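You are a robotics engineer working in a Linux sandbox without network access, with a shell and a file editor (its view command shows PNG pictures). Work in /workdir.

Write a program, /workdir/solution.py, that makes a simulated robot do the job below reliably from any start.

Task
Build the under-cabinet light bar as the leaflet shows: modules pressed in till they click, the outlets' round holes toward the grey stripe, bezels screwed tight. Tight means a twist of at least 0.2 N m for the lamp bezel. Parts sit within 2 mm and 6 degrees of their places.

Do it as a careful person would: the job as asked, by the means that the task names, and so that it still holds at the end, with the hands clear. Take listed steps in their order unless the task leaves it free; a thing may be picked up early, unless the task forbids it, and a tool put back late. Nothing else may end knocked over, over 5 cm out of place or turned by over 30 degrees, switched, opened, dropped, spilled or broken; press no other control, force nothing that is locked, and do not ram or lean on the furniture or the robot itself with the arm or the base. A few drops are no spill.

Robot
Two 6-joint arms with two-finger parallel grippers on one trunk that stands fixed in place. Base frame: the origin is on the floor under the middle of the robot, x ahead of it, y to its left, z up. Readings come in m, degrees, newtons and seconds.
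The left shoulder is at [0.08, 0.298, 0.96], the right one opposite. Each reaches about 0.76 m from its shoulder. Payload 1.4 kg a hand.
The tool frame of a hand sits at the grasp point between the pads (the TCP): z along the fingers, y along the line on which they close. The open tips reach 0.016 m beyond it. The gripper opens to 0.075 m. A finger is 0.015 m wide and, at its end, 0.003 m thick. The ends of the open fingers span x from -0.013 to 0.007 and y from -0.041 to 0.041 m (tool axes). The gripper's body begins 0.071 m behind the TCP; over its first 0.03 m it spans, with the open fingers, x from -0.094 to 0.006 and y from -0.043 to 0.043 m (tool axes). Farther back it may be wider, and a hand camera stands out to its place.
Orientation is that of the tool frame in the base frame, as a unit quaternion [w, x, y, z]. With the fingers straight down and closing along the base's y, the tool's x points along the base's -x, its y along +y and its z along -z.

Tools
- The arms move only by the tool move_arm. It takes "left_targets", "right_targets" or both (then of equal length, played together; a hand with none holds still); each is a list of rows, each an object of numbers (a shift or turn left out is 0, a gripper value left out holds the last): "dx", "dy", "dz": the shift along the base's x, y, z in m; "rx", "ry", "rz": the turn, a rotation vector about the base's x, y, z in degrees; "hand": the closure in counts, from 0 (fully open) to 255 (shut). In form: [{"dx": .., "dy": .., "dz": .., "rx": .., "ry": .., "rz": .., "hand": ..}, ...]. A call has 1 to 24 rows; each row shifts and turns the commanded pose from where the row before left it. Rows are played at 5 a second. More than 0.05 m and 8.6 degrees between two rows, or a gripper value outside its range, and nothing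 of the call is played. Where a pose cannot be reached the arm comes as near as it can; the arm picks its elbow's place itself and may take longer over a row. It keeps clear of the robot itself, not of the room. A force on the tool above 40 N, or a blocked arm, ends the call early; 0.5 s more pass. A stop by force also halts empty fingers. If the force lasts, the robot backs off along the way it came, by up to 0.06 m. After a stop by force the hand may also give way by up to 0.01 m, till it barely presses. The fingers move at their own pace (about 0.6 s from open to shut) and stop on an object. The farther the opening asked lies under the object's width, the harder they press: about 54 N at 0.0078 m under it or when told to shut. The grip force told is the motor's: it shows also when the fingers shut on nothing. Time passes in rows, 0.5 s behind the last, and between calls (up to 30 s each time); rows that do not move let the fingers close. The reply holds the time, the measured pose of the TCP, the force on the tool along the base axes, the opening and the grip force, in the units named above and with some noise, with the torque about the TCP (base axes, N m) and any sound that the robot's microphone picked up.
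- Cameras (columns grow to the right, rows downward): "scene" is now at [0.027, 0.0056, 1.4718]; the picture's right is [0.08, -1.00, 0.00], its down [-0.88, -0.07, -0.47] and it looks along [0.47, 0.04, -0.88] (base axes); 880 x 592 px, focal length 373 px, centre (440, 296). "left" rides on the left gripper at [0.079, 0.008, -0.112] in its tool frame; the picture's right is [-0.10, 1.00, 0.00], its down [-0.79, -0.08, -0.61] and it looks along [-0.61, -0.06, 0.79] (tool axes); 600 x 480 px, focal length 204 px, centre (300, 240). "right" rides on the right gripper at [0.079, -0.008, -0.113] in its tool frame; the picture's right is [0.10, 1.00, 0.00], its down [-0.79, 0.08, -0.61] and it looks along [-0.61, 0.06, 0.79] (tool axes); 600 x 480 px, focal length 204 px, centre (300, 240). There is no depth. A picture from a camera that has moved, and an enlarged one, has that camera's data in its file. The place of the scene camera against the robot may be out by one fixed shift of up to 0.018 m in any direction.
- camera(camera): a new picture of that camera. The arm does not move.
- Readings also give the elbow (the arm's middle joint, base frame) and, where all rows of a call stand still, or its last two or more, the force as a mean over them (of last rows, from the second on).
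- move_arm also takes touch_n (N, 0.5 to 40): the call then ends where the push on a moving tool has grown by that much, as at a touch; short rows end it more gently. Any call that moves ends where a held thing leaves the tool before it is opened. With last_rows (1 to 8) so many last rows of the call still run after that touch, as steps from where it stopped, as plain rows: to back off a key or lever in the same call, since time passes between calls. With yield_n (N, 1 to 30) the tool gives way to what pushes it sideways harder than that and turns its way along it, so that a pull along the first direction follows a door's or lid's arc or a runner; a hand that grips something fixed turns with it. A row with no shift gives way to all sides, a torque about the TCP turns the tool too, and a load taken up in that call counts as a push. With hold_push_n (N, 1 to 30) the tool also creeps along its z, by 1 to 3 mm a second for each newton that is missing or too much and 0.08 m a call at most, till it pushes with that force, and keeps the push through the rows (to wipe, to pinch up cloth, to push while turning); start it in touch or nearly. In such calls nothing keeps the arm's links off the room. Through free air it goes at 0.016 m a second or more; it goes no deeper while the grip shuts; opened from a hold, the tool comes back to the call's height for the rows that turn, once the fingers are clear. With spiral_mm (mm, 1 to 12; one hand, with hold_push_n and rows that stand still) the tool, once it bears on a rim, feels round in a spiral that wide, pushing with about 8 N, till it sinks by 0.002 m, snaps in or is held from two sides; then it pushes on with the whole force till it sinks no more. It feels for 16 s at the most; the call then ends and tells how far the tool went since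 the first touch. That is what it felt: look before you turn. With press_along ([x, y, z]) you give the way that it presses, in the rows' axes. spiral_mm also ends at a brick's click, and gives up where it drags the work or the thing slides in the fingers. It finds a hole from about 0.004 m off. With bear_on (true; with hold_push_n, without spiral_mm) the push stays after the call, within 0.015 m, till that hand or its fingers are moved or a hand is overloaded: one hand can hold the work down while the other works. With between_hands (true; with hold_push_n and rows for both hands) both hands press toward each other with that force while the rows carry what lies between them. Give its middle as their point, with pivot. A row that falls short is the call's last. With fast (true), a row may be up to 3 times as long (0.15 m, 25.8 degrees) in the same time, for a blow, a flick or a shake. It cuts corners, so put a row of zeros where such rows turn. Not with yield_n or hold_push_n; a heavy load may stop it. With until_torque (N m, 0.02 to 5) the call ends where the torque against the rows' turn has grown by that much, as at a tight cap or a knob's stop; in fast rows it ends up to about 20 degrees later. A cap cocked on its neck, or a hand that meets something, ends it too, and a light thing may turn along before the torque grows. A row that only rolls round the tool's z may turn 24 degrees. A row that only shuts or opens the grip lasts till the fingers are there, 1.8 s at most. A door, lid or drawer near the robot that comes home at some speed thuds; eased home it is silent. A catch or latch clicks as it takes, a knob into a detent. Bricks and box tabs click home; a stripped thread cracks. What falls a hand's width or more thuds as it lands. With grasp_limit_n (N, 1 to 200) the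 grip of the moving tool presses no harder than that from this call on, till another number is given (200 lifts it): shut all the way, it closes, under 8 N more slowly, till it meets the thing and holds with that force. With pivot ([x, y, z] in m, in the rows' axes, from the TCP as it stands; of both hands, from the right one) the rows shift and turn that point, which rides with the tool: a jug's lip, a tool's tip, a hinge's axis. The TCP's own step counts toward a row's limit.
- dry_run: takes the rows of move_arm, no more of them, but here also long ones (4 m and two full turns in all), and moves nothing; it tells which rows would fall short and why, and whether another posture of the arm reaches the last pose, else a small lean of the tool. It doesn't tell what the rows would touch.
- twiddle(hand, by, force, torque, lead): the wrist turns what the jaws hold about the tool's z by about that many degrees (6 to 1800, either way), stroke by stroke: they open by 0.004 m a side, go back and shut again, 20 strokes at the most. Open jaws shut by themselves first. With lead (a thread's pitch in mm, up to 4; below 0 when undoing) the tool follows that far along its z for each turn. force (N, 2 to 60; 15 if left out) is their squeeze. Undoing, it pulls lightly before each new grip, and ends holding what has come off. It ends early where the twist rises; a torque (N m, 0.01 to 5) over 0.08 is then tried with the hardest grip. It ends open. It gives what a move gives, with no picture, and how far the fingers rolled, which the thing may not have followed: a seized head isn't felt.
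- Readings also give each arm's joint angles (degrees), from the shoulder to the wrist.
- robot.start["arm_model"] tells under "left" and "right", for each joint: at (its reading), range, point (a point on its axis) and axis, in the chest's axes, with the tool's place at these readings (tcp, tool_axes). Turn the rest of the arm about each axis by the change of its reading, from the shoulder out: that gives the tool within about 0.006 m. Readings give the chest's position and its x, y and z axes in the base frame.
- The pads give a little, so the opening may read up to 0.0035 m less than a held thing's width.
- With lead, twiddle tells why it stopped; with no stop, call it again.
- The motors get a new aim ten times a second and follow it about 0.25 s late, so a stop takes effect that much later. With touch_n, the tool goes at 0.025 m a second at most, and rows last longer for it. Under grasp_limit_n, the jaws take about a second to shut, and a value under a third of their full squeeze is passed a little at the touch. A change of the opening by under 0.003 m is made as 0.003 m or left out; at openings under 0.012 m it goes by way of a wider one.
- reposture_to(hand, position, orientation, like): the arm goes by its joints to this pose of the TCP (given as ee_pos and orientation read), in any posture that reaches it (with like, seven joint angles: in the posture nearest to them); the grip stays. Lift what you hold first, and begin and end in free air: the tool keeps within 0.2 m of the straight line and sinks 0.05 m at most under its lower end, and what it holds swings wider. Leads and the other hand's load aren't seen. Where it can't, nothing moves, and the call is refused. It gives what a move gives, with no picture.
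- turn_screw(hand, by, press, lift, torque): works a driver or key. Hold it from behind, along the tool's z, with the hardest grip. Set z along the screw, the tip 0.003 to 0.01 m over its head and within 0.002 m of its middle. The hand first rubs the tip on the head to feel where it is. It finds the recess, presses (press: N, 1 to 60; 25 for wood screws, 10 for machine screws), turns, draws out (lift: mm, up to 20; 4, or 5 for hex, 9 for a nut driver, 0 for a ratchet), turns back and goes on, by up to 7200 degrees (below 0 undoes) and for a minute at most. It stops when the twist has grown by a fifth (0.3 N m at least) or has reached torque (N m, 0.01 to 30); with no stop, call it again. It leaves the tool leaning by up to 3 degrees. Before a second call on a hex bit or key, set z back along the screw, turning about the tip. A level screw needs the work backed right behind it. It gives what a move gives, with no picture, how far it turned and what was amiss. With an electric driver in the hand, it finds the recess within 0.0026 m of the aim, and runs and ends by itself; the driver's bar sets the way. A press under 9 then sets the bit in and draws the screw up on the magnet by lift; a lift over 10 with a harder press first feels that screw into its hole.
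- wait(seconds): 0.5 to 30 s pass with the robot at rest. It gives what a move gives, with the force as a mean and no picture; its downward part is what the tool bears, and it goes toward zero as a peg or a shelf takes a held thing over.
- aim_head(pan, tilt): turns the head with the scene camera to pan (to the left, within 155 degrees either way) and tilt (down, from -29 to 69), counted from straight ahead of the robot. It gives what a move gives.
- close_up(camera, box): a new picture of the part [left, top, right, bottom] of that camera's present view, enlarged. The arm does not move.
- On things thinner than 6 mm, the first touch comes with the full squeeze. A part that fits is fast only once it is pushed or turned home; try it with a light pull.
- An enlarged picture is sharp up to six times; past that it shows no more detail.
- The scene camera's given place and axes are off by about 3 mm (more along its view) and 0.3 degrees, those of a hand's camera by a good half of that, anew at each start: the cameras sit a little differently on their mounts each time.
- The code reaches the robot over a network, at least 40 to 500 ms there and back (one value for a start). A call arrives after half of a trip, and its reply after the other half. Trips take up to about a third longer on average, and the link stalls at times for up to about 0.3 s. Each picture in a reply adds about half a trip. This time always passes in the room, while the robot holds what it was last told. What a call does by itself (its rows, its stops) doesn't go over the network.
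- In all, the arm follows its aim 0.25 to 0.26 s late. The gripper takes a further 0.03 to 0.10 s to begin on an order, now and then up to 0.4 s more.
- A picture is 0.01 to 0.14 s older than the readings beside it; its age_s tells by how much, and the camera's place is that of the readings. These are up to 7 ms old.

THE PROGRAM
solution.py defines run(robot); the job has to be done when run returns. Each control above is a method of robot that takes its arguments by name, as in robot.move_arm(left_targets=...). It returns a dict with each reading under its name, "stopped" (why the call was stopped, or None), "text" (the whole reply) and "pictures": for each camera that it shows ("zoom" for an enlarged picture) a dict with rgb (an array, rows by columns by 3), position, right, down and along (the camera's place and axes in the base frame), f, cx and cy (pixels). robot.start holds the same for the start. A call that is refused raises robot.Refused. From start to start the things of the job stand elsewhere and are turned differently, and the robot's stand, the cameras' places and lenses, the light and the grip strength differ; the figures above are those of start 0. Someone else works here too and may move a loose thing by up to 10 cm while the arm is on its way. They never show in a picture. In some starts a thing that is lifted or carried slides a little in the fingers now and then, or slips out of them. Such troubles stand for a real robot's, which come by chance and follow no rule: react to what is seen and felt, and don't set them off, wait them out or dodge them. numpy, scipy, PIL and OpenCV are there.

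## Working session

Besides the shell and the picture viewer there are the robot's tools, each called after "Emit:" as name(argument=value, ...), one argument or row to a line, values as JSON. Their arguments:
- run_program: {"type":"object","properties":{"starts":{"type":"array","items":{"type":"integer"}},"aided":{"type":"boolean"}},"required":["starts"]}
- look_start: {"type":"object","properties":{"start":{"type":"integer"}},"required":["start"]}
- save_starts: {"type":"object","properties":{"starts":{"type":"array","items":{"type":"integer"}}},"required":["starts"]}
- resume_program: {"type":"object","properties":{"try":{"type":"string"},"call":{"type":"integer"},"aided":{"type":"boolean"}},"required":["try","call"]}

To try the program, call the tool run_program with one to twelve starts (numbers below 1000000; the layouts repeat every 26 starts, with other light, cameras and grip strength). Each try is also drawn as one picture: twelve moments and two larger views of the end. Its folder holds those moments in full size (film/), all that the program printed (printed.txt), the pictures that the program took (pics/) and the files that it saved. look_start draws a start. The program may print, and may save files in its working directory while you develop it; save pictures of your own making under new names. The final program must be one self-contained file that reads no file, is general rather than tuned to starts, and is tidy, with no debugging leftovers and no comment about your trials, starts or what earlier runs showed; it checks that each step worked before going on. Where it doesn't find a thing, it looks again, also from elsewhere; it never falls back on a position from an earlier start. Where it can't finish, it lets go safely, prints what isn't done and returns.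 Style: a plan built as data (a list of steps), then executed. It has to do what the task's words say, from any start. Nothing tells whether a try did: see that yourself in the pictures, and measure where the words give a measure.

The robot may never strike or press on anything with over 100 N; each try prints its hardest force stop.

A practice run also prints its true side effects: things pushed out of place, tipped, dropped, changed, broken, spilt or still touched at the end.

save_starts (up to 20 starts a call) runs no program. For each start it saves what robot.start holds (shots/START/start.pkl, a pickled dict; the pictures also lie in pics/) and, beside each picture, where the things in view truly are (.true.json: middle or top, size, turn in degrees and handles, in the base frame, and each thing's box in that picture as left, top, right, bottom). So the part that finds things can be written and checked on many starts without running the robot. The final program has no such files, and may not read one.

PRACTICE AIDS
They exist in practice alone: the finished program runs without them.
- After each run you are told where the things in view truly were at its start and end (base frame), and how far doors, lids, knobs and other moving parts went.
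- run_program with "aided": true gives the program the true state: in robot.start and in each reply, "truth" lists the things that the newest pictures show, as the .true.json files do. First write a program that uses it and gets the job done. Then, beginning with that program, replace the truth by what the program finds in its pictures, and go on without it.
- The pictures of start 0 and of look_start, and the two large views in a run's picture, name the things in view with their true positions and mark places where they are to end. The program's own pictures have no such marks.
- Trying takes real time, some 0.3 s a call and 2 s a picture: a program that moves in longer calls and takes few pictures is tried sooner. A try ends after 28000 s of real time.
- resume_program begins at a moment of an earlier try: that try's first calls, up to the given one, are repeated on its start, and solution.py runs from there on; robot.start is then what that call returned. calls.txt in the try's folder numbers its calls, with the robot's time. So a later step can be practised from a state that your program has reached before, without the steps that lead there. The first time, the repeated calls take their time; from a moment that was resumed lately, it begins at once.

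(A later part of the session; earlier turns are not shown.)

```bash
cd /workdir; cat src/a_geometry.py src/b_shapes.py src/c_vision.py
```

```text
"""Builds the under-cabinet light bar with two arms and three cameras."""
import itertools
import math

import cv2
import numpy as np
from scipy import ndimage
from scipy.spatial import ConvexHull
from scipy.spatial.transform import Rotation

MM = 0.001
DEG = math.pi / 180
TABLE_Z = 0.74
BAR_Z = 0.773
SIDES = ("left", "right")


# ---------------------------------------------------------------- poses

def turn(axis, angle):
    """Rotation by an angle in degrees about x (0), y (1) or z (2)."""
    c, s = math.cos(angle * DEG), math.sin(angle * DEG)
    if axis == 0:
        return np.array([[1, 0, 0], [0, c, -s], [0, s, c]])
    if axis == 1:
        return np.array([[c, 0, s], [0, 1, 0], [-s, 0, c]])
    return np.array([[c, -s, 0], [s, c, 0], [0, 0, 1]])


def rot(vector):
    x, y, z = vector
    angle = math.sqrt(x * x + y * y + z * z) + 1e-30
    k = np.array([[0, -z, y], [z, 0, -x], [-y, x, 0]]) / angle
    return np.eye(3) + math.sin(angle) * k + (1 - math.cos(angle)) * k @ k


def rotvec(matrix):
    v = 0.5 * np.array([matrix[2, 1] - matrix[1, 2], matrix[0, 2] - matrix[2, 0], matrix[1, 0] - matrix[0, 1]])
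    sine, cosine = math.sqrt(v @ v), (np.trace(matrix) - 1) / 2
    if cosine < -0.9:
        return Rotation.from_matrix(matrix).as_rotvec()
    return v * math.atan2(sine, cosine) / (sine + 1e-30)


def frame(position=(0, 0, 0), rotation=None):
    pose = np.eye(4)
    pose[:3, 3] = position
    if rotation is not None:
        pose[:3, :3] = rotation
    return pose


def upright(x, y, z, yaw=0.0):
    return frame((x, y, z), turn(2, yaw))


def inverse(pose):
    return frame(-pose[:3, :3].T @ pose[:3, 3], pose[:3, :3].T)


def shifted(pose, shift):
    return frame(pose[:3, 3] + shift, pose[:3, :3])


def raised(pose, height):
    return shifted(pose, (0, 0, height))


def apply(pose, points):
    return np.asarray(points) @ pose[:3, :3].T + pose[:3, 3]


def yaw_of(pose):
    return math.atan2(pose[1, 0] - pose[0, 1], pose[0, 0] + pose[1, 1]) / DEG


def lean_of(pose):
    return math.acos(min(1.0, max(-1.0, pose[2, 2]))) / DEG


def wrap(angle, period=360):
    return (angle + period / 2) % period - period / 2


def norm(vector):
    return float(np.linalg.norm(vector))


def unit(vectors):
    return vectors / (np.linalg.norm(vectors, axis=-1, keepdims=True) + 1e-12)


def attitude(heading, tilt, bank=0.0):
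    """Fingers down, leaning toward the heading by tilt; bank lifts one end of the closing line."""
    return turn(2, heading) @ turn(0, bank) @ turn(1, -tilt) @ np.diag([-1.0, 1.0, -1.0])


# ---------------------------------------------------------------- kinematics

ARM_BASE = {"left": np.array([0.06, 0.3, 0.96]), "right": np.array([0.06, -0.3, 0.96])}
SHOULDER, UPPER_ARM, FOREARM, WRIST = 0.02, 0.264, 0.2522, 0.074
HAND = np.array([0.044, 0.0, 0.1663])
JOINT_LOW = np.array([-120, -80, 0, -72, -86, -116])
JOINT_HIGH = np.array([120, 114, 155, 99, 86, 116])


def forward(side, q):
    """Tool pose for swing, shoulder, elbow, wrist pitch, wrist yaw and roll in degrees."""
    a, b, c = q[1] * DEG, (q[1] + q[2]) * DEG, (q[1] + q[2] + q[3]) * DEG
    out = SHOULDER + UPPER_ARM * math.sin(a) + FOREARM * math.sin(b) + WRIST * math.sin(c)
    up = UPPER_ARM * math.cos(a) + FOREARM * math.cos(b) + WRIST * math.cos(c)
    swing = turn(2, q[0])
    rotation = swing @ turn(1, c / DEG) @ turn(0, q[4]) @ turn(2, q[5])
    return frame(ARM_BASE[side] + swing @ (out, 0, up) + rotation @ HAND, rotation)


def solve(side, rotations, positions):
    """Joint angles and spare reach for one or many tool poses."""
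    w = positions - rotations @ HAND - ARM_BASE[side]
    swing = np.arctan2(w[..., 1], w[..., 0])
    cs, sn = np.cos(swing)[..., None], np.sin(swing)[..., None]
    ahead = cs * rotations[..., 0, :] + sn * rotations[..., 1, :]
    across = cs * rotations[..., 1, :] - sn * rotations[..., 0, :]
    pitch = np.arctan2(ahead[..., 2], rotations[..., 2, 2]) % (2 * np.pi)
    out = np.hypot(w[..., 0], w[..., 1]) - SHOULDER - WRIST * np.sin(pitch)
    up = w[..., 2] - WRIST * np.cos(pitch)
    span = np.hypot(out, up)
    elbow = np.arccos(np.clip((span ** 2 - UPPER_ARM ** 2 - FOREARM ** 2) / (2 * UPPER_ARM * FOREARM), -1, 1))
    shoulder = np.arctan2(out, up) - np.arctan2(FOREARM * np.sin(elbow), UPPER_ARM + FOREARM * np.cos(elbow))
    q = np.stack([swing, shoulder, elbow, pitch - shoulder - elbow, np.arcsin(np.clip(-across[..., 2], -1, 1)),
                  np.arctan2(across[..., 0], across[..., 1])], -1)
    return q / DEG, UPPER_ARM + FOREARM - span


def joints(side, pose):
    return solve(side, pose[:3, :3], pose[:3, 3])[0]


def jacobian(side, q, point):
    """Shift of a point of the tool (m) and the tool's turn, for a radian of each joint."""
    pose = forward(side, q)
    columns = []
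    for nudge in 0.01 * np.eye(6):
        moved = forward(side, q + nudge)
        columns.append(np.r_[apply(moved, point) - apply(pose, point), rotvec(moved[:3, :3] @ pose[:3, :3].T)])
    return np.array(columns).T / (0.01 * DEG)
# ---------------------------------------------------------------- shapes (given in mm)

class Shape:
    """Edges for matching against pictures and convex solids for hiding them.

    The origin is the middle of the underside. Polarity +1 means brighter on the left of an
    edge's direction as seen from the camera, -1 darker, 0 not known.
    """

    def __init__(self):
        self.samples = np.zeros((0, 12))
        self.cones = []
        self.solids = []
        self.openings = []
        self.corners = np.zeros((0, 3))

    def _add(self, points, tangents, polarity, out=(0, 0, 0), fillet=0.0, weight=1.0):
        block = np.zeros((len(points), 12))
        block[:, :3], block[:, 3:6], block[:, 6:9] = points * MM, tangents, out
        block[:, 9:] = polarity, fillet * MM, weight
        self.samples = np.vstack([self.samples, block])

    def line(self, a, b, polarity=0, step=1.5, trim=1.0, **more):
        a, b = np.array(a, float), np.array(b, float)
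        length = norm(b - a)
        along = np.linspace(trim, length - trim, max(2, int(length / step)))
        self._add(a + along[:, None] * unit(b - a), unit(b - a), polarity, **more)

    def rectangle(self, x, y, z, half_x, half_y, polarity=0, rise=1, **more):
        corners = [(x - half_x, y - half_y, z), (x + half_x, y - half_y, z),
                   (x + half_x, y + half_y, z), (x - half_x, y + half_y, z)]
        for k, side in enumerate([(0, -1), (1, 0), (0, 1), (-1, 0)]):
            self.line(corners[k], corners[(k + 1) % 4], polarity, out=unit(np.array([*side, rise])), **more)

    def circle(self, radius, z, polarity=0, y=0.0, rise=1, **more):
        angles = np.linspace(0, 2 * np.pi, int(radius * 3.5) + 8, endpoint=False)
        radial = np.c_[np.cos(angles), np.sin(angles), 0 * angles]
        self._add(radial * radius + (0, y, z), np.cross((0, 0, 1), radial), polarity,
                  out=unit(radial + (0, 0, rise)), **more)

    def solid(self, corners):
        corners = np.array(corners, float) * MM
        self.solids.append(np.unique(ConvexHull(corners).equations.round(7), axis=0))
        self.corners = np.vstack([self.corners, corners])

    def box(self, x, y, z):
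        self.solid(list(itertools.product(x, y, z)))

    def block(self, half_x, half_y, low, high, fillet=0.0, top=1.0, bottom=1.0):
        """A box with its edges; top and bottom weigh the level ones."""
        self.box((-half_x, half_x), (-half_y, half_y), (low, high))
        trim = 1.0 + fillet
        if top:
            self.rectangle(0, 0, high, half_x, half_y, fillet=fillet, trim=trim, weight=top)
        if bottom:
            self.rectangle(0, 0, low, half_x, half_y, rise=-1, fillet=fillet, trim=trim, weight=bottom)
        for i, j in itertools.product((-1, 1), repeat=2):
            self.line((i * half_x, j * half_y, low), (i * half_x, j * half_y, high),
                      out=unit(np.array([i, j, 0])), fillet=fillet, trim=trim)

    def cone(self, low_radius, low, high_radius, high, y=0.0, outline=True):
        angles = np.arange(24) * np.pi / 12
        self.solid([(r * math.cos(a), y + r * math.sin(a), z)
                    for r, z in ((low_radius, low), (high_radius, high)) for a in angles])
        if outline:
            self.cones.append(np.array([low_radius, low, high_radius, high]) * MM)

    def edges(self, eye):
        """Points, directions, polarities and weights of the edges that show from a point."""
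        s = self.samples
        points, tangents, out, fillet = s[:, :3], s[:, 3:6], s[:, 6:9], s[:, 10:11]
        grazing = unit(np.cross(tangents, points - eye))
        facing = (grazing * out).sum(1, keepdims=True)
        outline = abs(facing) > math.sqrt(0.5)
        points = points + fillet * (np.where(outline, grazing * np.sign(facing), out) - math.sqrt(2) * out)
        found = [np.c_[points, tangents, s[:, 9], s[:, 11] * np.where(outline | (fillet == 0), 1, 0.15)[:, 0]]]
        for low_radius, low, high_radius, high in self.cones:
            slope = (high_radius - low_radius) / (high - low)
            cosine = (low_radius + slope * (eye[2] - low)) / (math.hypot(eye[0], eye[1]) + 1e-9)
            for sign in (-1, 1) if abs(cosine) < 0.95 else ():
                angle = math.atan2(eye[1], eye[0]) + sign * math.acos(cosine)
                radial = np.array([math.cos(angle), math.sin(angle), 0])
                a, b = radial * low_radius + (0, 0, low), radial * high_radius + (0, 0, high)
                steps = np.linspace(0.12, 0.88, max(2, int((high - low) / (1.5 * MM))))[:, None]
                found.append(np.c_[a + steps * (b - a), 0 * steps + unit(b - a), 0 * steps, 0 * steps + 1])
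        found = np.vstack(found)
        points = found[:, :3]
        within, shut_in = np.zeros((2, len(points)), bool)
        for radius, z in np.reshape(self.openings, (-1, 2)) * MM:
            below = (np.hypot(points[:, 0], points[:, 1]) < radius + 1e-4) & (points[:, 2] < z - 1e-4)
            way_out = points + (eye - points) * (z - points[:, 2:]) / np.maximum(eye[2] - points[:, 2:], 1e-6)
            within |= below
            shut_in |= below & (np.hypot(way_out[:, 0], way_out[:, 1]) > radius - 0.5 * MM)
        return found[~np.where(within, shut_in, self.hides(points, eye, -0.75 * MM))]

    def hides(self, points, eye, margin):
        hidden = np.zeros(len(points), bool)
        for planes in self.solids:
            height = points @ planes[:, :3].T + planes[:, 3] - margin
            climb = (eye - points) @ planes[:, :3].T
            cross = -height / np.where(abs(climb) < 1e-12, 1e-12, climb)
            enter = np.where(climb <= -1e-12, cross, 0).max(1).clip(0)
            hidden |= enter < np.where(climb > -1e-12, cross, 1).min(1).clip(None, 1)
        return hidden


SOCKETS = (172, 0, -172)
POCKETS = (110, 62, -62, -110)
BAR_END = 215


def bar_shape():
    """The housing; its origin is the middle of its top."""
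    shape = Shape()
    shape.box((-40, 40), (-BAR_END, BAR_END), (-32, 0))
    shape.rectangle(0, 0, 0, 40, BAR_END, 1, step=2.5)
    for y in POCKETS:
        shape.rectangle(0, y, 0, 17.5, 14.5, -1)
    for y in SOCKETS:
        shape.circle(20, 5.8, -1, y=y)
        shape.cone(24, 0, 23.5, 5.8, y=y, outline=False)
    return shape


def module_shape(kind):
    shape = Shape()
    shape.block(17.2, 14.2, 1.4, 21.2, top=0)
    shape.block(21.05, 17.5, 21.2, 32.05, fillet=1.5)
    if kind == "switch":
        shape.box((-13, 13), (-8.9, 8.9), (32, 35))
        shape.rectangle(0, 0, 35, 13, 8.9, weight=0.3)
    if kind == "usb":
        for x in (-6.8, 6.8):
            shape.rectangle(x, 0, 32.05, 2.4, 6.85, weight=0.2)
    return shape


def cover_shape():
    """The slot opens toward -y."""
    shape = Shape()
    shape.block(40.05, 7.75, 0.2, 29.9, fillet=0.65, bottom=0)
    shape.line((-40, 7.75, 0.2), (40, 7.75, 0.2))
    for x in (-1, 1):
        shape.line((40 * x, -7.75, 0.2), (40 * x, 7.75, 0.2))
        shape.line((40 * x, -7.75, 0.2), (12.75 * x, -7.75, 0.2))
    return shape


def lamp_shape():
    shape = Shape()
    shape.cone(19.4, 0, 19.4, 15.6)
    shape.cone(8.5, 15.6, 7.2, 20.6)
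    shape.circle(19.4, 15.6)
    shape.circle(19.4, 0.5, weight=0.5)
    shape.circle(19.4, 11.6, weight=0.3)
    shape.circle(19.4, 8.35, weight=0.3)
    shape.circle(8.5, 15.6, weight=0.3)
    shape.circle(7.2, 20.6, weight=0.5)
    return shape


def reflector_shape():
    shape = Shape()
    shape.cone(19.25, 0, 19.25, 10.9)
    shape.circle(19.25, 10.9)
    shape.circle(19.25, 0.8, weight=0.3)
    shape.circle(16.3, 10.9)
    shape.circle(16.3, 6.4, weight=0.7)
    shape.circle(9.1, 3.4)
    shape.circle(9.1, 0.8, weight=0.5)
    shape.openings = [(16.3, 10.9), (9.1, 3.4)]
    return shape


def lens_shape():
    shape = Shape()
    shape.cone(19.3, 4, 19.3, 10.05)
    shape.circle(19.3, 10.05)
    shape.circle(19.3, 4)
    return shape


def bezel_shape():
    shape = Shape()
    shape.cone(28, 0, 28.7, 30)
    shape.cone(28.5, 30, 28, 37.3, outline=False)
    shape.circle(26.3, 39)
    shape.circle(15.8, 39, -1)
    shape.circle(28, 0.1, weight=0.5)
    return shape


def hand_shape(gap):
    """Fingers and gripper body in the tool frame."""
    shape = Shape()
    half = gap / MM / 2
    for side in (-1, 1):
        tip = [(x, side * (half + y), 15.5) for x in (-6, 7.2) for y in (0.3, 2.8)]
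        knee = [(x, side * (half + y), -12) for x in (-26, 7.6) for y in (0.3, 8)]
        root = [(x, side * (half + y), -60) for x in (-60, 8.5) for y in (2, 29)]
        shape.solid(tip + knee)
        shape.solid(knee + root)
    shape.box((-94, 9), (-70, 70), (-101, -68))
    return shape


BAR = bar_shape()
SHAPES = {"outlet": module_shape("outlet"), "usb": module_shape("usb"), "switch": module_shape("switch"),
          "cover": cover_shape(), "lamp": lamp_shape(), "reflector": reflector_shape(), "lens": lens_shape(),
          "bezel": bezel_shape()}
# ---------------------------------------------------------------- pictures

class Picture:
    """One camera picture with the camera's place as the robot reads it."""

    def __init__(self, camera, data):
        self.camera = camera
        self.rgb = np.asarray(data["rgb"])
        self.f, self.centre = float(data["f"]), np.array([data["cx"], data["cy"]], float)
        u, _, vt = np.linalg.svd(np.array([data["right"], data["down"], data["along"]], float).T)
        self.read = frame(data["position"], u @ vt)
        self.image = cv2.GaussianBlur(self.rgb.astype(np.float32), (0, 0), 0.8)
        self.size = np.array(self.rgb.shape[1::-1])
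        self.hand = None
        self._field = None

    def project(self, points):
        return self.centre + self.f * points[..., :2] / np.maximum(points[..., 2:], 1e-3)

    def inside(self, points, border=3):
        uv = self.project(points)
        return (points[..., 2] > 0.03) & ((uv > border) & (uv < self.size - border)).all(-1)

    def sample(self, uv, image=None):
        maps = (uv - 0.5).astype(np.float32).reshape(-1, uv.shape[-2], 2)
        values = cv2.remap(self.image if image is None else image, maps, None, cv2.INTER_LINEAR,
                           borderMode=cv2.BORDER_REPLICATE)
        return values.reshape(*uv.shape[:-1], -1)

    def normals(self, points, tangents):
        along = unit(self.project(points + 1e-4 * tangents) - self.project(points))
        return np.c_[along[:, 1], -along[:, 0]]

    def field(self):
        """Edge direction (as a doubled angle) and brightness slope, both scaled to at most one."""
        if self._field is None:
            self._field = edge_field(self.image)
        return self._field

    def trace(self, points, normals, polarity, reach):
        """Pixel offsets along the normals to the likeliest edges, and those edges' strength."""
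        steps = np.arange(-math.ceil(reach) - 2, math.ceil(reach) + 2.1, 0.5)
        lines = self.project(points)[:, None] + steps[:, None] * normals[:, None]
        across = normals[:, None, ::-1] * (1, -1)
        profile = sum(self.sample(lines + k * across) for k in (-1.2, 0, 1.2)) / 3
        slope = profile[:, 3:] - profile[:, :-3]
        size = np.sqrt((slope ** 2).mean(2))
        size = np.where(slope.sum(2) * polarity[:, None] < 0, 0.1 * size, size)
        steps = steps[:-3] + 0.75
        strength = size / (size + 3 + 0.03 * profile[:, 1:-2].mean(2))
        peak = (size[:, 1:-1] >= size[:, :-2]) & (size[:, 1:-1] > size[:, 2:])
        score = peak * (strength ** 2 * size ** 0.25 * np.exp(-0.5 * (steps / reach) ** 2))[:, 1:-1]
        rows, best = np.arange(len(points)), score.argmax(1) + 1
        a, b, c = size[rows, best - 1], size[rows, best], size[rows, best + 1]
        offset = steps[best] + 0.25 * np.clip((a - c) / np.minimum(a - 2 * b + c, -1e-6), -1, 1)
        brighter = slope[rows, best].mean(1) / (profile[rows, best + 1].mean(1) + 10)
        return offset + 0.45 * np.tanh(2 * brighter), strength[rows, best] * peak[rows, best - 1]


def edge_field(image, blur=1.0):
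    image = cv2.GaussianBlur(image, (0, 0), 0.7)
    gx, gy = cv2.Sobel(image, cv2.CV_32F, 1, 0) / 8, cv2.Sobel(image, cv2.CV_32F, 0, 1) / 8
    xx, yy, xy = (gx * gx).mean(2), (gy * gy).mean(2), (gx * gy).mean(2)
    power = xx + yy + (1.5 + 0.02 * image.mean(2)) ** 2
    field = np.dstack([(xx - yy) / power, 2 * xy / power, gx.mean(2) / np.sqrt(power), gy.mean(2) / np.sqrt(power)])
    return cv2.GaussianBlur(field, (0, 0), blur)


def edge_code(normals, polarity):
    """What edge_field holds on an ideal edge."""
    x, y, signed = normals[:, 0], normals[:, 1], abs(polarity)
    return np.c_[(x * x - y * y) * (1 - signed), 2 * x * y * (1 - signed), x * polarity, y * polarity]


def visible_edges(picture, shape, pose, blockers=()):
    """A shape's edges in camera axes; pose and the blockers' poses are in camera axes too."""
    edges = shape.edges(inverse(pose)[:3, 3])
    edges[:, :3], edges[:, 3:6] = apply(pose, edges[:, :3]), edges[:, 3:6] @ pose[:3, :3].T
    edges = edges[picture.inside(edges[:, :3])]
    for other, place, margin in blockers:
        back = inverse(place)
        edges = edges[~other.hides(apply(back, edges[:, :3]), back[:3, 3], margin)]
    return edges


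def shift_scores(picture, edges, shifts):
    """How well the edges lie on the picture's edges after each of the shifts (camera axes)."""
    edges = edges[::max(1, len(edges) // 150)]
    code = edge_code(picture.normals(edges[:, :3], edges[:, 3:6]), edges[:, 6]) * edges[:, 7:]
    points = edges[None, :, :3] + shifts[:, None]
    values = picture.sample(picture.project(points), picture.field()) * picture.inside(points)[..., None]
    return np.einsum("snk,nk->s", values, code) / edges[:, 7].sum()


def peaks(scores, count):
    """Indices of the highest local maxima of an array."""
    found = np.argwhere(scores == ndimage.maximum_filter(scores, 3, mode="nearest"))
    return found[np.argsort(-scores[tuple(found.T)])[:count]]
```

```bash
cd /workdir; cat src/d_tracker.py src/e_arm.py
```

```text
# ---------------------------------------------------------------- where things truly are

ARM_STATE = {"left": 0, "right": 21}
SCENE_STATE, BAR_STATE, PART_STATE = slice(42, 48), slice(48, 51), slice(51, 57)
BACKLASH = 0.13
JOINT_SCATTER = 0.17


def twist(values):
    return frame(values[:3] * MM, rot(values[3:] * DEG))


class Tracker:
    """A Kalman filter over the arms' errors, the cameras' mounts, the bar and one part (mm, degrees).

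    Each arm has six joint offsets, three sags, six mount errors and six offsets that fade as it moves.
    """

    def __init__(self):
        arm_mean = np.r_[np.zeros(6), 0.4, 0.15, 2.0, np.zeros(12)]
        arm_spread = np.r_[[2.0] * 6, 0.4, 0.4, 1.5, [1.8] * 3, [0.17] * 3, [JOINT_SCATTER] * 6]
        self.state = np.r_[arm_mean, arm_mean, np.zeros(15)]
        self.cov = np.diag(np.r_[arm_spread, arm_spread, [10] * 3, [0.3] * 3, 30, 30, 5, np.zeros(6)] ** 2)
        self.mounts = {}
        self.shape, self.holder, self.nominal = None, None, None
        self.mounted = []

    def offsets(self, side, q, lag, state=None):
        own = (self.state if state is None else state)[ARM_STATE[side]:]
        a, b, c = np.sin(np.cumsum(q[1:4]) * DEG)
        wrist = 0.12 * c
        elbow = wrist + 0.48 * b
        sag = np.r_[0, own[6:9] * (elbow + 0.77 * a, elbow, wrist), 0, 0]
        return own[:6] + sag + own[15:21] - BACKLASH * lag

    def tool(self, side, q, lag, state=None):
        return forward(side, q + self.offsets(side, q, lag, state))

    def camera(self, picture, state=None):
        state = self.state if state is None else state
        if picture.hand is None:
            return picture.read @ twist(state[SCENE_STATE])
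        side, (q, lag, _) = picture.camera, picture.hand
        return self.tool(side, q, lag, state) @ self.mount(side, state)

    def mount(self, side, state):
        return self.mounts[side] @ twist(state[ARM_STATE[side] + 9:ARM_STATE[side] + 15])

    def bar(self, state=None):
        x, y, yaw = (self.state if state is None else state)[BAR_STATE]
        return upright(x * MM, y * MM, BAR_Z, yaw)

    def part(self, state=None):
        """The followed part's pose: in its holder's tool frame, else in the base frame."""
        return self.nominal @ twist((self.state if state is None else state)[PART_STATE])

    def follow(self, shape, pose, spread, holder=None):
        self.shape, self.holder, self.nominal = shape, holder, pose
        self.state[PART_STATE] = 0
        self.cov[PART_STATE], self.cov[:, PART_STATE] = 0, 0
        self.loosen(PART_STATE, spread)

    def loosen(self, where, spread):
        self.cov[where, where] += np.diag(np.array(spread, float) ** 2)

    def arm_moved(self, side, travel):
        keep = np.ones(len(self.state))
        where = slice(ARM_STATE[side] + 15, ARM_STATE[side] + 21)
        keep[where] = np.exp(-abs(travel) / 20)
        self.state *= keep
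        self.cov *= np.outer(keep, keep)
        self.loosen(where, JOINT_SCATTER * np.sqrt(1 - keep[where] ** 2))

    def seen(self, picture, what, state=None):
        """Pose of the bar, the part or the hand in the camera's axes."""
        state = self.state if state is None else state
        if what == "hand":
            return inverse(self.mount(picture.camera, state))
        if what == "part" and self.holder:
            return inverse(self.mount(self.holder, state)) @ self.part(state)
        return inverse(self.camera(picture, state)) @ (self.bar(state) if what == "bar" else self.part(state))

    def _slopes(self, picture, what):
        """How the pose in the camera's axes twists with each entry of the state."""
        back = inverse(self.seen(picture, what))
        slopes = np.zeros((6, len(self.state)))
        start = ARM_STATE.get(picture.camera)
        own = np.r_[SCENE_STATE] if start is None else np.arange(start, start + 21)
        for k in np.r_[own, BAR_STATE, PART_STATE]:
            state = self.state.copy()
            state[k] += 0.01
            change = self.seen(picture, what, state) @ back
            slopes[:, k] = np.r_[change[:3, 3], rotvec(change[:3, :3])] / 0.01
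        return slopes

    def edges(self, picture, what):
        bar = self.seen(picture, "bar")
        blockers = [(shape, bar @ place, 1 * MM) for shape, place in self.mounted]
        if picture.hand is not None:
            blockers.append((hand_shape(picture.hand[2]), self.seen(picture, "hand"), 1.2 * MM))
        if what == "bar":
            if self.shape is not None and self.holder in (None, picture.camera):
                blockers.append((self.shape, self.seen(picture, "part"), 1.5 * MM))
            return visible_edges(picture, BAR, bar, blockers)
        return visible_edges(picture, self.shape, self.seen(picture, "part"), blockers + [(BAR, bar, -0.5 * MM)])

    def _guesses(self, picture, what, span, rolls, count):
        """States for the best of a grid of shifts across the view, and of rolls about it."""
        edges = self.edges(picture, what)
        if len(edges) < 12:
            return []
        ray = unit(np.median(edges[:, :3], axis=0))
        middle = ray * np.median(np.linalg.norm(edges[:, :3], axis=1))
        a = unit(np.cross(ray, (0, 1, 0)))
        b = np.cross(ray, a)
        steps = np.linspace(-span, span, 2 * min(25, int(span * picture.f / middle[2] / 1.5) + 1) + 1)
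        shifts = (steps[:, None, None] * a + steps[:, None] * b).reshape(-1, 3)
        scores = []
        for roll in rolls:
            rolled, spin = edges.copy(), rot(ray * roll * DEG)
            rolled[:, :3], rolled[:, 3:6] = edges[:, :3] @ spin.T, edges[:, 3:6] @ spin.T
            scores.append(shift_scores(picture, rolled, shifts).reshape(len(steps), -1))
        rows = [np.r_[a, np.cross(middle, a)], np.r_[b, np.cross(middle, b)], np.r_[0, 0, 0, ray]]
        used = 3 if len(rolls) > 1 else 2
        slopes = np.array(rows[:used]) @ self._slopes(picture, what)
        noise = np.diag(np.array([0.1 * MM, 0.1 * MM, 0.5 * DEG])[:used] ** 2)
        gain = self.cov @ slopes.T @ np.linalg.inv(slopes @ self.cov @ slopes.T + noise)
        return [self.state + gain @ np.array([steps[i], steps[j], rolls[k] * DEG])[:used]
                for k, i, j in peaks(np.array(scores), count)]

    def _measure(self, picture, what, reach, slopes):
        edges = self.edges(picture, what)
        if len(edges) < 12:
            return None
        points = edges[:, :3]
        normals = picture.normals(points, edges[:, 3:6])
        scale = picture.f / points[:, 2]
        reach = max(1.2, reach * MM * float(np.median(scale)))
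        offset, strength = picture.trace(points, normals, edges[:, 6], reach)
        push = np.c_[normals, -(normals * points[:, :2]).sum(1) / points[:, 2]] * scale[:, None]
        noise = np.hypot(0.3, 0.1 * MM * scale)
        return (np.c_[push, np.cross(points, push)] @ slopes, offset, strength, edges[:, 7], noise, reach)

    def _refine(self, pictures, what, start, reaches):
        """Draws the state onto the pictures' edges. Returns the covariance and the share of edges found."""
        slopes, identity = None, np.eye(len(start))
        for reach in reaches:
            if slopes is None or reach > 1.5:
                slopes = [self._slopes(picture, what) for picture in pictures]
            found = [self._measure(picture, what, reach, slope) for picture, slope in zip(pictures, slopes)]
            found = [measured for measured in found if measured]
            step = np.zeros(len(start))
            for _ in range(4):
                normal, pull = 0 * identity, 0 * step
                for rows, offset, strength, weight, noise, pixels in found:
                    miss = (offset - rows @ step) / np.maximum(1.5 * noise, 0.4 * pixels)
                    weights = weight * strength ** 2 / (1 + miss ** 2) ** 2 / noise ** 2 / (1 + weight.sum() / 60)
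                    normal += rows.T @ (rows * weights[:, None])
                    pull += rows.T @ (weights * offset)
                cov = np.linalg.solve(identity + self.cov @ normal, self.cov)
                step = start - self.state + cov @ (pull - normal @ (start - self.state))
            self.state = self.state + step
        hits = sum(weight @ ((abs(offset - rows @ step) < 2.2 * noise) & (strength > 0.35))
                   for rows, offset, strength, weight, noise, _ in found)
        return (cov + cov.T) / 2, hits / (8 + sum(measured[3].sum() for measured in found))

    def fit(self, pictures, what, span=0, rolls=(0,), least=0.5):
        """Fits the bar or the part, first sought up to span (mm) from where it is expected.

        Returns the share of its edges that were found; under the least share nothing is changed.
        """
        start = self.state
        reaches = (6, 4, 3, 2, 1.2, 0.7, 0.5) if len(rolls) > 1 else (2, 1.2, 0.7, 0.5)
        guesses = self._guesses(pictures[0], what, span * MM, rolls, 3) if span else []
        best = (0.0, start, self.cov)
        for guess in guesses[:1] + [start] + guesses[1:]:
            self.state = guess
            cov, share = self._refine(pictures, what, start, reaches)
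            if share > best[0]:
                best = (share, self.state, cov)
            if share > 0.75:
                break
        self.state, self.cov = best[1:] if best[0] >= least else (start, self.cov)
        return best[0]
# ---------------------------------------------------------------- arms

FRICTION = np.array([0.36, 1.4, 0.7, 0.68, 0.66, 0.58])
STIFFNESS = np.array([80, 80, 80, 10, 10, 10]) * DEG
PARK_JOINTS = {"left": np.array([55.0, 10, 90, 75, 0, 0]), "right": np.array([-55.0, 10, 90, 75, 0, 0])}
OPEN = 75 * MM


def read_pose(reply, side):
    w, x, y, z = reply[side + "_orientation"]
    return frame(reply[side + "_ee_pos"], Rotation.from_quat([x, y, z, w]).as_matrix())


def counts(gap):
    return float(np.clip(255 * (1 - gap / OPEN), 0, 255))


class Arm:
    """Moves one arm to true poses, leading each joint by its friction."""

    def __init__(self, robot, tracker, side):
        self.robot, self.tracker, self.side = robot, tracker, side
        self.q = joints(side, read_pose(robot.start, side))
        self.aim, self.lag = self.q.copy(), np.zeros(6)
        self.friction, self.doubt = FRICTION.copy(), np.full(6, 0.5)
        self.reply, self.gap = robot.start, robot.start[side + "_finger_gap"]
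        model, eye = robot.start["arm_model"][side], Picture(side, robot.start["pictures"][side])
        chest = frame(robot.start["chest position"], np.array(robot.start["chest axes"]).T)
        u, _, vt = np.linalg.svd(np.array(model["tool_axes"]).T)
        tracker.mounts[side] = inverse(chest @ frame(model["tcp"], u @ vt)) @ eye.read

    def pose(self):
        return self.tracker.tool(self.side, self.q, self.lag)

    def wanted(self, pose, lag=None):
        """The joint readings at which the tool truly has this pose."""
        true = joints(self.side, pose)
        return true - self.tracker.offsets(self.side, true, self.lag if lag is None else lag)

    def note(self, reply):
        q = joints(self.side, read_pose(reply, self.side))
        travel = q - self.q
        self.tracker.arm_moved(self.side, np.maximum(abs(travel) - 0.1, 0))
        self.q, self.reply, self.gap = q, reply, reply[self.side + "_finger_gap"]

    def line(self, pose, start=None, step=25 * MM):
        """Joint readings along a straight way."""
        start = self.pose() if start is None else start
        shift, spin = pose[:3, 3] - start[:3, 3], rotvec(pose[:3, :3] @ start[:3, :3].T)
        n = max(1, math.ceil(norm(shift) / step), math.ceil(norm(spin) / (5 * DEG)))
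        return [self.wanted(frame(start[:3, 3] + shift * k / n, rot(spin * k / n) @ start[:3, :3]))
                for k in range(1, n + 1)]

    def sweep(self, goal, start=None):
        """Joint readings along a way on which all joints turn evenly."""
        start = self.q if start is None else start
        for n in itertools.count(1):
            path = [start + (goal - start) * k / n for k in range(n + 1)]
            if all(self._steps(a, b) <= 1 for a, b in zip(path, path[1:])):
                return path[1:]

    def _steps(self, a, b):
        a, b = forward(self.side, a), forward(self.side, b)
        return max(norm(b[:3, 3] - a[:3, 3]) / 0.045, norm(rotvec(b[:3, :3] @ a[:3, :3].T)) / (8 * DEG))

    def strain(self, q, point, force, torque=(0, 0, 0)):
        """How far the soft joints' aim must lie beyond them for a point of the tool to push so."""
        return jacobian(self.side, q, point).T @ np.r_[force, torque] / STIFFNESS

    def rows(self, path, strains=None):
        """Rows for a way of joint readings; the commanded pose is taken to follow them."""
        rows, last = [], self.q
        for k, q in enumerate(path):
            moving = np.clip(abs(q - last) / 0.15, 0, 1)
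            self.lag = self.lag + moving * (np.sign(q - last) - self.lag)
            aim = q + self.lag * self.friction + (0 if strains is None else strains[k])
            aim[2] = max(aim[2], 3.0)
            rows += self.rows_to(aim)
            last = q
        return rows

    def rows_to(self, aim):
        rows = []
        for q in self.sweep(aim, self.aim):
            a, b = forward(self.side, self.aim), forward(self.side, q)
            values = np.r_[b[:3, 3] - a[:3, 3], rotvec(b[:3, :3] @ a[:3, :3].T) / DEG]
            rows.append(dict(zip(("dx", "dy", "dz", "rx", "ry", "rz"), map(float, values))))
            self.aim = q
        return rows

    def play(self, rows, **options):
        for first in range(0, len(rows), 24):
            self.note(self.robot.move_arm(**{self.side + "_targets": rows[first:first + 24]}, **options))
            if self.reply["stopped"]:
                self.aim, self.doubt = self.q.copy(), np.full(6, 2.0)
                break
        return self.reply

    def follow(self, path, rest=2, free=True, **options):
        before = path[-4] if len(path) > 3 else self.q
        self.play(self.rows(path) + [{}] * rest, **options)
        if free and rest and not self.reply["stopped"]:
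            self.learn(path[-1], path[-1] - before)
        return self.reply

    def learn(self, goal, travel):
        """Where the joints come to rest in free air tells of their aim and their friction."""
        sure = (abs(travel) > 0.6) & (travel * self.lag > 0)
        error = sure * np.clip(self.q - goal, -2, 2)
        self.doubt += 0.01
        gain = sure * self.doubt / (self.doubt + 0.15)
        self.aim = self.aim + gain * error
        self.doubt *= 1 - gain
        self.friction = np.clip(self.friction - 0.12 * (1 - gain) * self.lag * error, 0.4 * FRICTION, 2 * FRICTION)

    def go(self, pose, step=25 * MM, **options):
        return self.follow(self.line(pose, step=step), **options)

    def grip(self, gap, **options):
        return self.play([{"hand": counts(gap)}], **options)

    def picture(self, around=None, radius=None):
        """The hand camera's whole view, or an enlarged one round a point in the camera's axes."""
        if around is None:
            data = self.robot.camera(camera=self.side)["pictures"][self.side]
        else:
            data = enlarge(self.robot, self.side, around, radius)
        picture = Picture(self.side, data)
        q = joints(self.side, picture.read @ inverse(self.tracker.mounts[self.side]))
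        picture.hand = (q, self.lag.copy(), self.gap)
        return picture


def enlarge(robot, camera, point, radius):
    whole = robot.start["pictures"][camera]
    size = np.array(np.shape(whole["rgb"])[1::-1])
    middle = np.array([whole["cx"], whole["cy"]]) + whole["f"] * point[:2] / point[2]
    half = size / size[1] * np.clip(whole["f"] * radius / point[2], size[1] / 12, size[1] / 2.2)
    middle = np.clip(middle, half + 0.01, size - half - 0.01)
    return robot.close_up(camera=camera, box=[float(v) for v in np.r_[middle - half, middle + half]])["pictures"]["zoom"]


def move_both(left, right, left_path, right_path, rest=2):
    rows = [left.rows(left_path), right.rows(right_path)]
    count = max(map(len, rows)) + rest
    rows = [own + [{}] * (count - len(own)) for own in rows]
    for first in range(0, count, 24):
        reply = left.robot.move_arm(left_targets=rows[0][first:first + 24], right_targets=rows[1][first:first + 24])
        left.note(reply)
        right.note(reply)
```

```bash
cd /workdir; cat dev/load.py dev/dbg.py dev/exp.py dev/show.sh
```

```text
import glob as _g
for _f in sorted(_g.glob('/workdir/src/[a-z]_*.py')) + ['/workdir/dev/dbg.py']:
    exec(compile(open(_f).read(), _f, 'exec'))
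"""development helpers, exec'd after the sources"""
import pickle, os, time, glob
np.set_printoptions(suppress=True, linewidth=200, precision=1)
def overlay(tr, picture, whats, up=1.5):
    im = cv2.resize(picture.rgb[:, :, ::-1], None, fx=up, fy=up, interpolation=cv2.INTER_CUBIC)
    for what in whats:
        e = tr.edges(picture, what)
        for u, v in picture.project(e[:, :3]) * up - 0.5:
            cv2.circle(im, (int(u * 16), int(v * 16)), 14, (255, 0, 255) if what == 'part' else (0, 160, 0), -1, cv2.LINE_AA, 4)
    return im
_count = [0]
def dump(tr, pictures, whats, tag):
    _count[0] += 1
    os.makedirs('fits', exist_ok=True)
    cv2.imwrite('fits/%03d_%s.jpg' % (_count[0], tag), np.hstack([overlay(tr, p, whats, 720 / p.size[1]) for p in pictures]), [1, 85])
def say(A, tag=''):
    r, s = A.reply, A.side
    extra = [l for l in r['text'].split('\n') if not l.startswith(('left_', 'right_', 'chest', 'head', 'time_s', 'left joints', 'right joints', 'truth'))]
    print('%-8s t%.0f' % (tag, r['time_s']), 'p', (A.pose()[:3, 3] * 1000).round(1), 'aim-q', (A.aim - A.q).round(1), 'F', np.round(r.get(s + '_mean force', r[s + '_ft_force']), 0), 'T', r[s + '_ft_torque'], 'g%.1f' % (1000 * A.gap), *[e[:300] for e in extra])
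def rel(T):
    return np.r_[T[:3, 3] * 1000, rotvec(T[:3, :3]) / DEG].round(1)
class Counted:
    def __init__(self, robot, n=0): self.__dict__.update(robot=robot, n=n)
    def __getattr__(self, k):
        v = getattr(self.robot, k)
        if not callable(v) or k == 'Refused': return v
        def call(**a):
            self.__dict__['n'] += 1
            return v(**a)
        return call
def ckpt(cell, name):
    r = cell.robot; cell.robot = None
    for a in cell.arms.values(): a.robot = None; a.reply = {k: v for k, v in a.reply.items() if k != 'pictures'}
    start = r.start
    pickle.dump((cell.__dict__, {s: a.__dict__ for s, a in cell.arms.items()}, start), open('ck_%s.pkl' % name, 'wb')) if False else None
    state = dict(n=r.n, start=start, tracker=dict(cell.tracker.__dict__), arms={s: {k: v for k, v in a.__dict__.items() if k not in ('robot', 'tracker')} for s, a in cell.arms.items()},
                 cell={k: v for k, v in cell.__dict__.items() if k not in ('robot', 'tracker', 'arms')})
    import io
    class P(pickle.Pickler):
        def persistent_id(self, o):
            if isinstance(o, Shape):
                for k, s in SHAPES.items():
                    if s is o: return ('shape', k)
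            if type(o).__name__ in ('Part', 'Place', 'Grasp'): return ('obj', type(o).__name__, id(o), o.__dict__)
    with open('ck_%s.pkl' % name, 'wb') as f: P(f).dump(state)
    cell.robot = r
    for a in cell.arms.values(): a.robot = r
    print('CKPT', name, 'call', r.n)
def restore(robot, path, Cell):
    memo = {}
    class U(pickle.Unpickler):
        def persistent_load(self, p):
            if p[0] == 'shape': return SHAPES[p[1]]
            if p[2] not in memo: memo[p[2]] = object.__new__(globals()[p[1]]); memo[p[2]].__dict__.update(p[3])
            return memo[p[2]]
    state = U(open(path, 'rb')).load()
    r = Counted(robot, state['n']); r.__dict__['start'] = state['start']
    cell = Cell(r); cell.__dict__.update(state['cell']); cell.tracker.__dict__.update(state['tracker'])
    for s, a in cell.arms.items(): a.__dict__.update(state['arms'][s])
    return cell
def truth(robot, *names, camera='scene'):
    for t in robot.camera(camera=camera).get('truth', []):
        if any(n in t['name'] for n in names): print('   T', t['name'], t['centre'], t['size'], t['yaw'], t['tilt'], t['foot_top_z'], {k: v for k, v in t.items() if k not in ('name', 'centre', 'size', 'yaw', 'tilt', 'foot_top_z', 'box')})
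def quiet():
    """keeps the tool's reply short: the log goes to out.txt"""
    import sys
    sys.stdout = open('out.txt', 'w', buffering=1)
import sys; sys.path.insert(0, '/workdir/dev'); import fit0
TIP = np.array([7, 0, 15.5]) * MM
VIEWS = [(0.45, 0.16, 0.88, -10, 15), (0.56, 0.16, 0.88, -20, 38), (0.50, 0.18, 0.87, 40, 15), (0.47, 0.20, 0.87, -85, 20), (0.36, 0.17, 0.87, -30, 25), (0.46, 0.16, 0.86, -20, 0)]
HIGH = dict(lamp=20.7, reflector=11, lens=12, bezel=39, outlet=32, usb=32, switch=35, cover=30)
class Exp:
    def __init__(self, robot):
        self.robot = robot; self.tracker = Tracker(); self.arms = {s: Arm(robot, self.tracker, s) for s in SIDES}
    def begin(self):
        L, R = self.arms.values(); tr = self.tracker
        self.robot.aim_head(pan=4, tilt=56)
        move_both(L, R, L.sweep(PARK_JOINTS['left']), R.sweep(PARK_JOINTS['right']))
        r = self.robot.camera(camera='scene'); sc = r['pictures']['scene']; self.truth = r.get('truth')
        tr.state[BAR_STATE] = fit0.find_housing({k: np.array(v) for k, v in sc.items()}) * [1000, 1000, 1]
        tr.fit([Picture('scene', sc)], 'bar')
        for k, (x, y, z, head, tilt) in enumerate(VIEWS):
            move_both(L, R, *[A.sweep(A.wanted(frame((x, y * s, z), attitude(head * s, tilt)))) for A, s in ((L, 1), (R, -1))], rest=3)
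            for A in (L, R):
                p = A.picture(); q = tr.fit([p], 'bar', 25 if k < 3 else 8, np.arange(-6, 7, 2) if k < 2 else (0,)); print('%.2f' % q, end=' ')
        print(tr.state[BAR_STATE])
        move_both(L, R, L.sweep(PARK_JOINTS['left']), R.sweep(PARK_JOINTS['right']))
    def look(self, A, tag, radius=0.04, span=6, bar=True, whole=True):
        tr = self.tracker; pics = [A.picture()] if whole else []
        probe = Picture.__new__(Picture); probe.camera = A.side; probe.hand = (A.q, A.lag, A.gap)
        pics.append(A.picture(apply(tr.seen(probe, 'part'), [0, 0, 0.008]), radius))
        spans = {'bar': 0, 'part': span} if bar else {'part': span}
        q = {'bar': tr.fit(pics, 'bar', 8 * whole)} if bar else {}; q['part'] = tr.fit(pics[-1:], 'part', span, least=0.4); dump(tr, pics, spans, tag)
        pickle.dump([(p.camera, p.rgb, p.f, p.centre, p.read, p.hand, tr.seen(p, 'part'), tr.seen(p, 'bar'), tr.seen(p, 'hand')) for p in pics], open('fits/%03d_%s.pkl' % (_count[0], tag), 'wb'))
        print('  look', tag, {k: round(float(v), 2) for k, v in q.items()}, 'part', tr.state[PART_STATE], 'bar', tr.state[BAR_STATE])
        return q
    def travel(self, A, pose, high=0.86):
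        here = A.pose(); path = A.line(raised(here, high - here[2, 3])) if here[2, 3] < high - 0.01 else [A.q]
        top = raised(pose, max(0, high - pose[2, 3]))
        path += A.sweep(A.wanted(top), path[-1]) + A.line(pose, top, 15 * MM)
        A.follow(path, rest=3)
    def pick(self, A, kind, x, y, yaw, head, tilt, height, force=200, opening=None):
        tr = self.tracker; R = attitude(head, tilt)
        def grasp():
            c = tr.part()[:3, 3]; h = head
            if kind in ('outlet', 'usb', 'switch', 'cover'): h = head + wrap(yaw_of(tr.part()) - head, 90)
            R = attitude(h, tilt)
            return frame(np.r_[c[:2], TABLE_Z] + turn(2, h) @ [(-7 + min(tilt, 30) / 8) * MM, 0, height * MM] - R @ TIP, R)
        tr.follow(SHAPES[kind], upright(x, y, TABLE_Z, yaw), [6, 6, 0.1, 0, 0, 5])
        width = dict(cover=16, outlet=35, usb=35, switch=35, bezel=56).get(kind, 39)
        A.grip(min(OPEN, (opening or width + 16) * MM))
        self.travel(A, raised(grasp(), (HIGH[kind] - height + 20) * MM))
        self.look(A, kind + '_hover', span=15, radius=0.055 if kind == 'cover' else 0.04)
        A.go(raised(grasp(), (HIGH[kind] - height + 5) * MM), step=8 * MM)
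        print('  err', (A.pose()[:3, 3] - raised(grasp(), (HIGH[kind] - height + 5) * MM)[:3, 3]) * 1000)
        A.go(grasp(), step=5 * MM, rest=3); say(A, 'down')
        self.look(A, kind + '_down', span=3, whole=False, bar=False)
        for k in range(3):
            e = (A.pose()[:3, 3] - grasp()[:3, 3]) * 1000; print('  err', e)
            if abs(e[2]) < 1.2 and norm(e[:2]) < 3: break
            A.go(grasp())
        A.play([{'hand': 255}] + [{}] * 2, grasp_limit_n=force); say(A, 'shut')
        held = inverse(A.pose()) @ tr.part(); held[1, 3] = 0
        tr.follow(SHAPES[kind], held, [1.5, 1.5, 1.5, 1.5, 1.5, 1.5], A.side)
        A.go(raised(A.pose(), 0.04), step=12 * MM); say(A, 'lifted')
        self.look(A, kind + '_held', span=4, whole=False, bar=False, radius=0.05 if kind == 'cover' else 0.032)
    def target(self, A, place, head=None, up=0.0):
        """tool pose that puts the held part at place (bar frame)"""
        tr = self.tracker; goal = raised(tr.bar() @ place, up * MM); T = goal @ inverse(tr.part())
        if head is not None:
            y = T[:3, 1]; h = math.atan2(-y[0], y[1]) / DEG
            T = goal @ frame(rotation=turn(2, head - h)) @ inverse(tr.part())
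        return T
    def miss(self, A, place):
        tr = self.tracker
        return rel(inverse(tr.bar() @ place) @ A.pose() @ tr.part())
    def release(self, A, by=8, up=0.04):
        A.follow([A.q], rest=0) if False else None
        A.play(A.rows_to(A.q + np.clip(A.aim - A.q, -0.5 * A.friction, 0.5 * A.friction)) + [{}])
        A.play([{'hand': counts(min(OPEN, A.gap + (by + 1.5) * MM))}]); say(A, 'open')
        tr = self.tracker; tr.follow(tr.shape, A.pose() @ tr.part(), [1.5] * 6)
        A.go(raised(A.pose(), up), step=8 * MM)
    def profile(self, A, name):
        B = self.arms['right' if A.side == 'left' else 'left']; s = 1 if A.side == 'left' else -1; tr = self.tracker
        tilt = math.acos(-tr.part()[2, 2]) / DEG
        if tilt > 90: tilt = 180 - tilt
        A.follow(A.sweep(A.wanted(frame((0.46, 0.06 * s, 0.93), attitude(0, tilt)))))
        B.play([{'hand': 0}]); B.follow(B.sweep(B.wanted(frame((0.40, -0.05 * s, 0.91), attitude(70 * s, 53)))), rest=4)
        out = []
        for dz in (0, 0.10):
            if dz: A.go(raised(A.pose(), dz), rest=3)
            probe = Picture.__new__(Picture); probe.camera = B.side; probe.hand = (B.q, B.lag, B.gap)
            C = inverse(tr.camera(probe)) @ A.pose() @ tr.part()
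            p = B.picture(apply(C, [0, 0, 0.012]), 0.02); cv2.imwrite('prof_%s_%d.png' % (name, dz * 100), p.rgb[:, :, ::-1])
            out.append((p.rgb, p.f, p.centre, C))
        pickle.dump(out, open('prof_%s.pkl' % name, 'wb'))
        B.follow(B.sweep(PARK_JOINTS[B.side]))
    def over(self, A, place, head, up, span=2):
        self.travel(A, self.target(A, place, head, up + 13), high=0.88); self.look(A, 'over', span=span, radius=0.05); print('miss', self.miss(A, place))
        A.go(self.target(A, place, head, up), step=4 * MM, rest=3); print('miss', self.miss(A, place))
    def bear(self, A, goal, forces, rest=2):
        """goal: tool pose; forces: list of base-frame forces at the part's underside"""
        q = A.wanted(goal); p = self.tracker.part()[:3, 3]; rows = []
        for f in forces:
            rows += A.rows_to(q + A.lag * A.friction + A.strain(q, p, f[:3], f[3:] if len(f) > 3 else (0, 0, 0)))
        A.play(rows + [{}] * rest)
    def lean_in(self, A, place, head, entry, lead, reach, off=(0, 0), lean=7, back=3, side=(2.2, 3, 3.8, 4.6), down=4, sink=5, deep=5):
        """lead: horizontal direction (bar frame) of the side that goes in first; reach: distance of that edge from the middle (mm)"""
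        tr = self.tracker; lead = tr.bar()[:3, :3] @ unit(np.r_[lead, 0.0]); o = np.r_[off, 0] * MM
        def pose(lean, along, height):
            T = self.target(A, place, head, entry); pivot = (T @ tr.part())[:3, 3] + lead * reach * MM
            R = rot(np.cross((0, 0, 1), lead) * lean * DEG * np.sign(reach))
            return shifted(frame(pivot + R @ (T[:3, 3] - pivot), R @ T[:3, :3]), lead * along * MM + (0, 0, height * MM) + o)
        (self.travel(A, pose(lean, -back, 14), high=0.88) if norm(A.pose()[:3, 3] - pose(lean, -back, 14)[:3, 3]) > 0.04 else A.go(pose(lean, -back, 14), step=6 * MM)); tr.loosen(BAR_STATE, (1.5, 1.5, 0.3)); self.look(A, 'lean', span=0, radius=0.05); print('  bar', tr.state[BAR_STATE])
        A.go(pose(lean, -back, 4), step=3 * MM, rest=3)
        show = lambda tag: print('  %-8s' % tag, self.miss(A, place), A.reply['left_ft_force' if A.side == 'left' else 'right_ft_force'], A.reply['stopped'] or '')
        show('above')
        def run(keys, tag, rest=1):
            rows = []
            for p, f in keys:
                q = A.wanted(p); A.lag[1] = 1
                rows += A.rows_to(q + A.lag * A.friction * (1, 1, 1, 0, 0, 0) + A.strain(q, tr.part()[:3, 3], f))
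            A.play(rows + [{}] * rest); show(tag)
        A.go(pose(lean, -back, -2), step=2 * MM, rest=0, free=False)
        run([(pose(lean, -back, -2), (0, 0, -down * k)) for k in (0.3, 0.6, 1)], 'dipped')
        push = 0
        for push in side:
            run([(pose(lean, 0, -2), lead * push + (0, 0, -down))], 'slid', 1)
            if self.miss(A, place)[2] < entry - deep: push = 0; break
        run([(pose(lean * (1 - k), 0, -2), lead * push + (0, 0, -down)) for k in (0.33, 0.67, 1)], 'straight')
        run([(pose(0, 0, -2 - (sink - 2) * k), lead * push * (1 - k) + (0, 0, -down)) for k in (0.5, 1)], 'sunk', 2)
    def press(self, A, place, head, forces):
        A.lag[:] = 0, 1, 0, 0, 0, 0; g = self.target(A, place, head, 0)
        for f in forces:
            self.bear(A, g, [(0, 0, -f + 2), (0, 0, -f)]); say(A, 'push%d' % f); print('     ', self.miss(A, place))
            if 'heard' in A.reply['text'] or A.reply['stopped']: break
        self.bear(A, g, [(0, 0, -f / 2), (0, 0, 0)]); self.tracker.loosen(BAR_STATE, (1.5, 1.5, 0.3))
    def done(self, A, place, name):
        tr = self.tracker; self.look(A, name + '_home', span=0, radius=0.05); print(self.miss(A, place))
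        self.release(A); self.look(A, name + '_set', span=3, radius=0.05); print('set', rel(inverse(tr.bar() @ place) @ tr.part()))
        tr.mounted.append((tr.shape, place)); ckpt(self, name + '_set')
cat $1/out.txt | sed 's/\] \[.*, \([-0-9.]*\)\] $/] \1/; s/stops so far: [0-9]*\(, the hardest at [0-9]* N\)\?//; s/ part \[.*//; s/ p \[.*\] F/ F/; s/  */ /g' | cut -c1-${2:-160}
```

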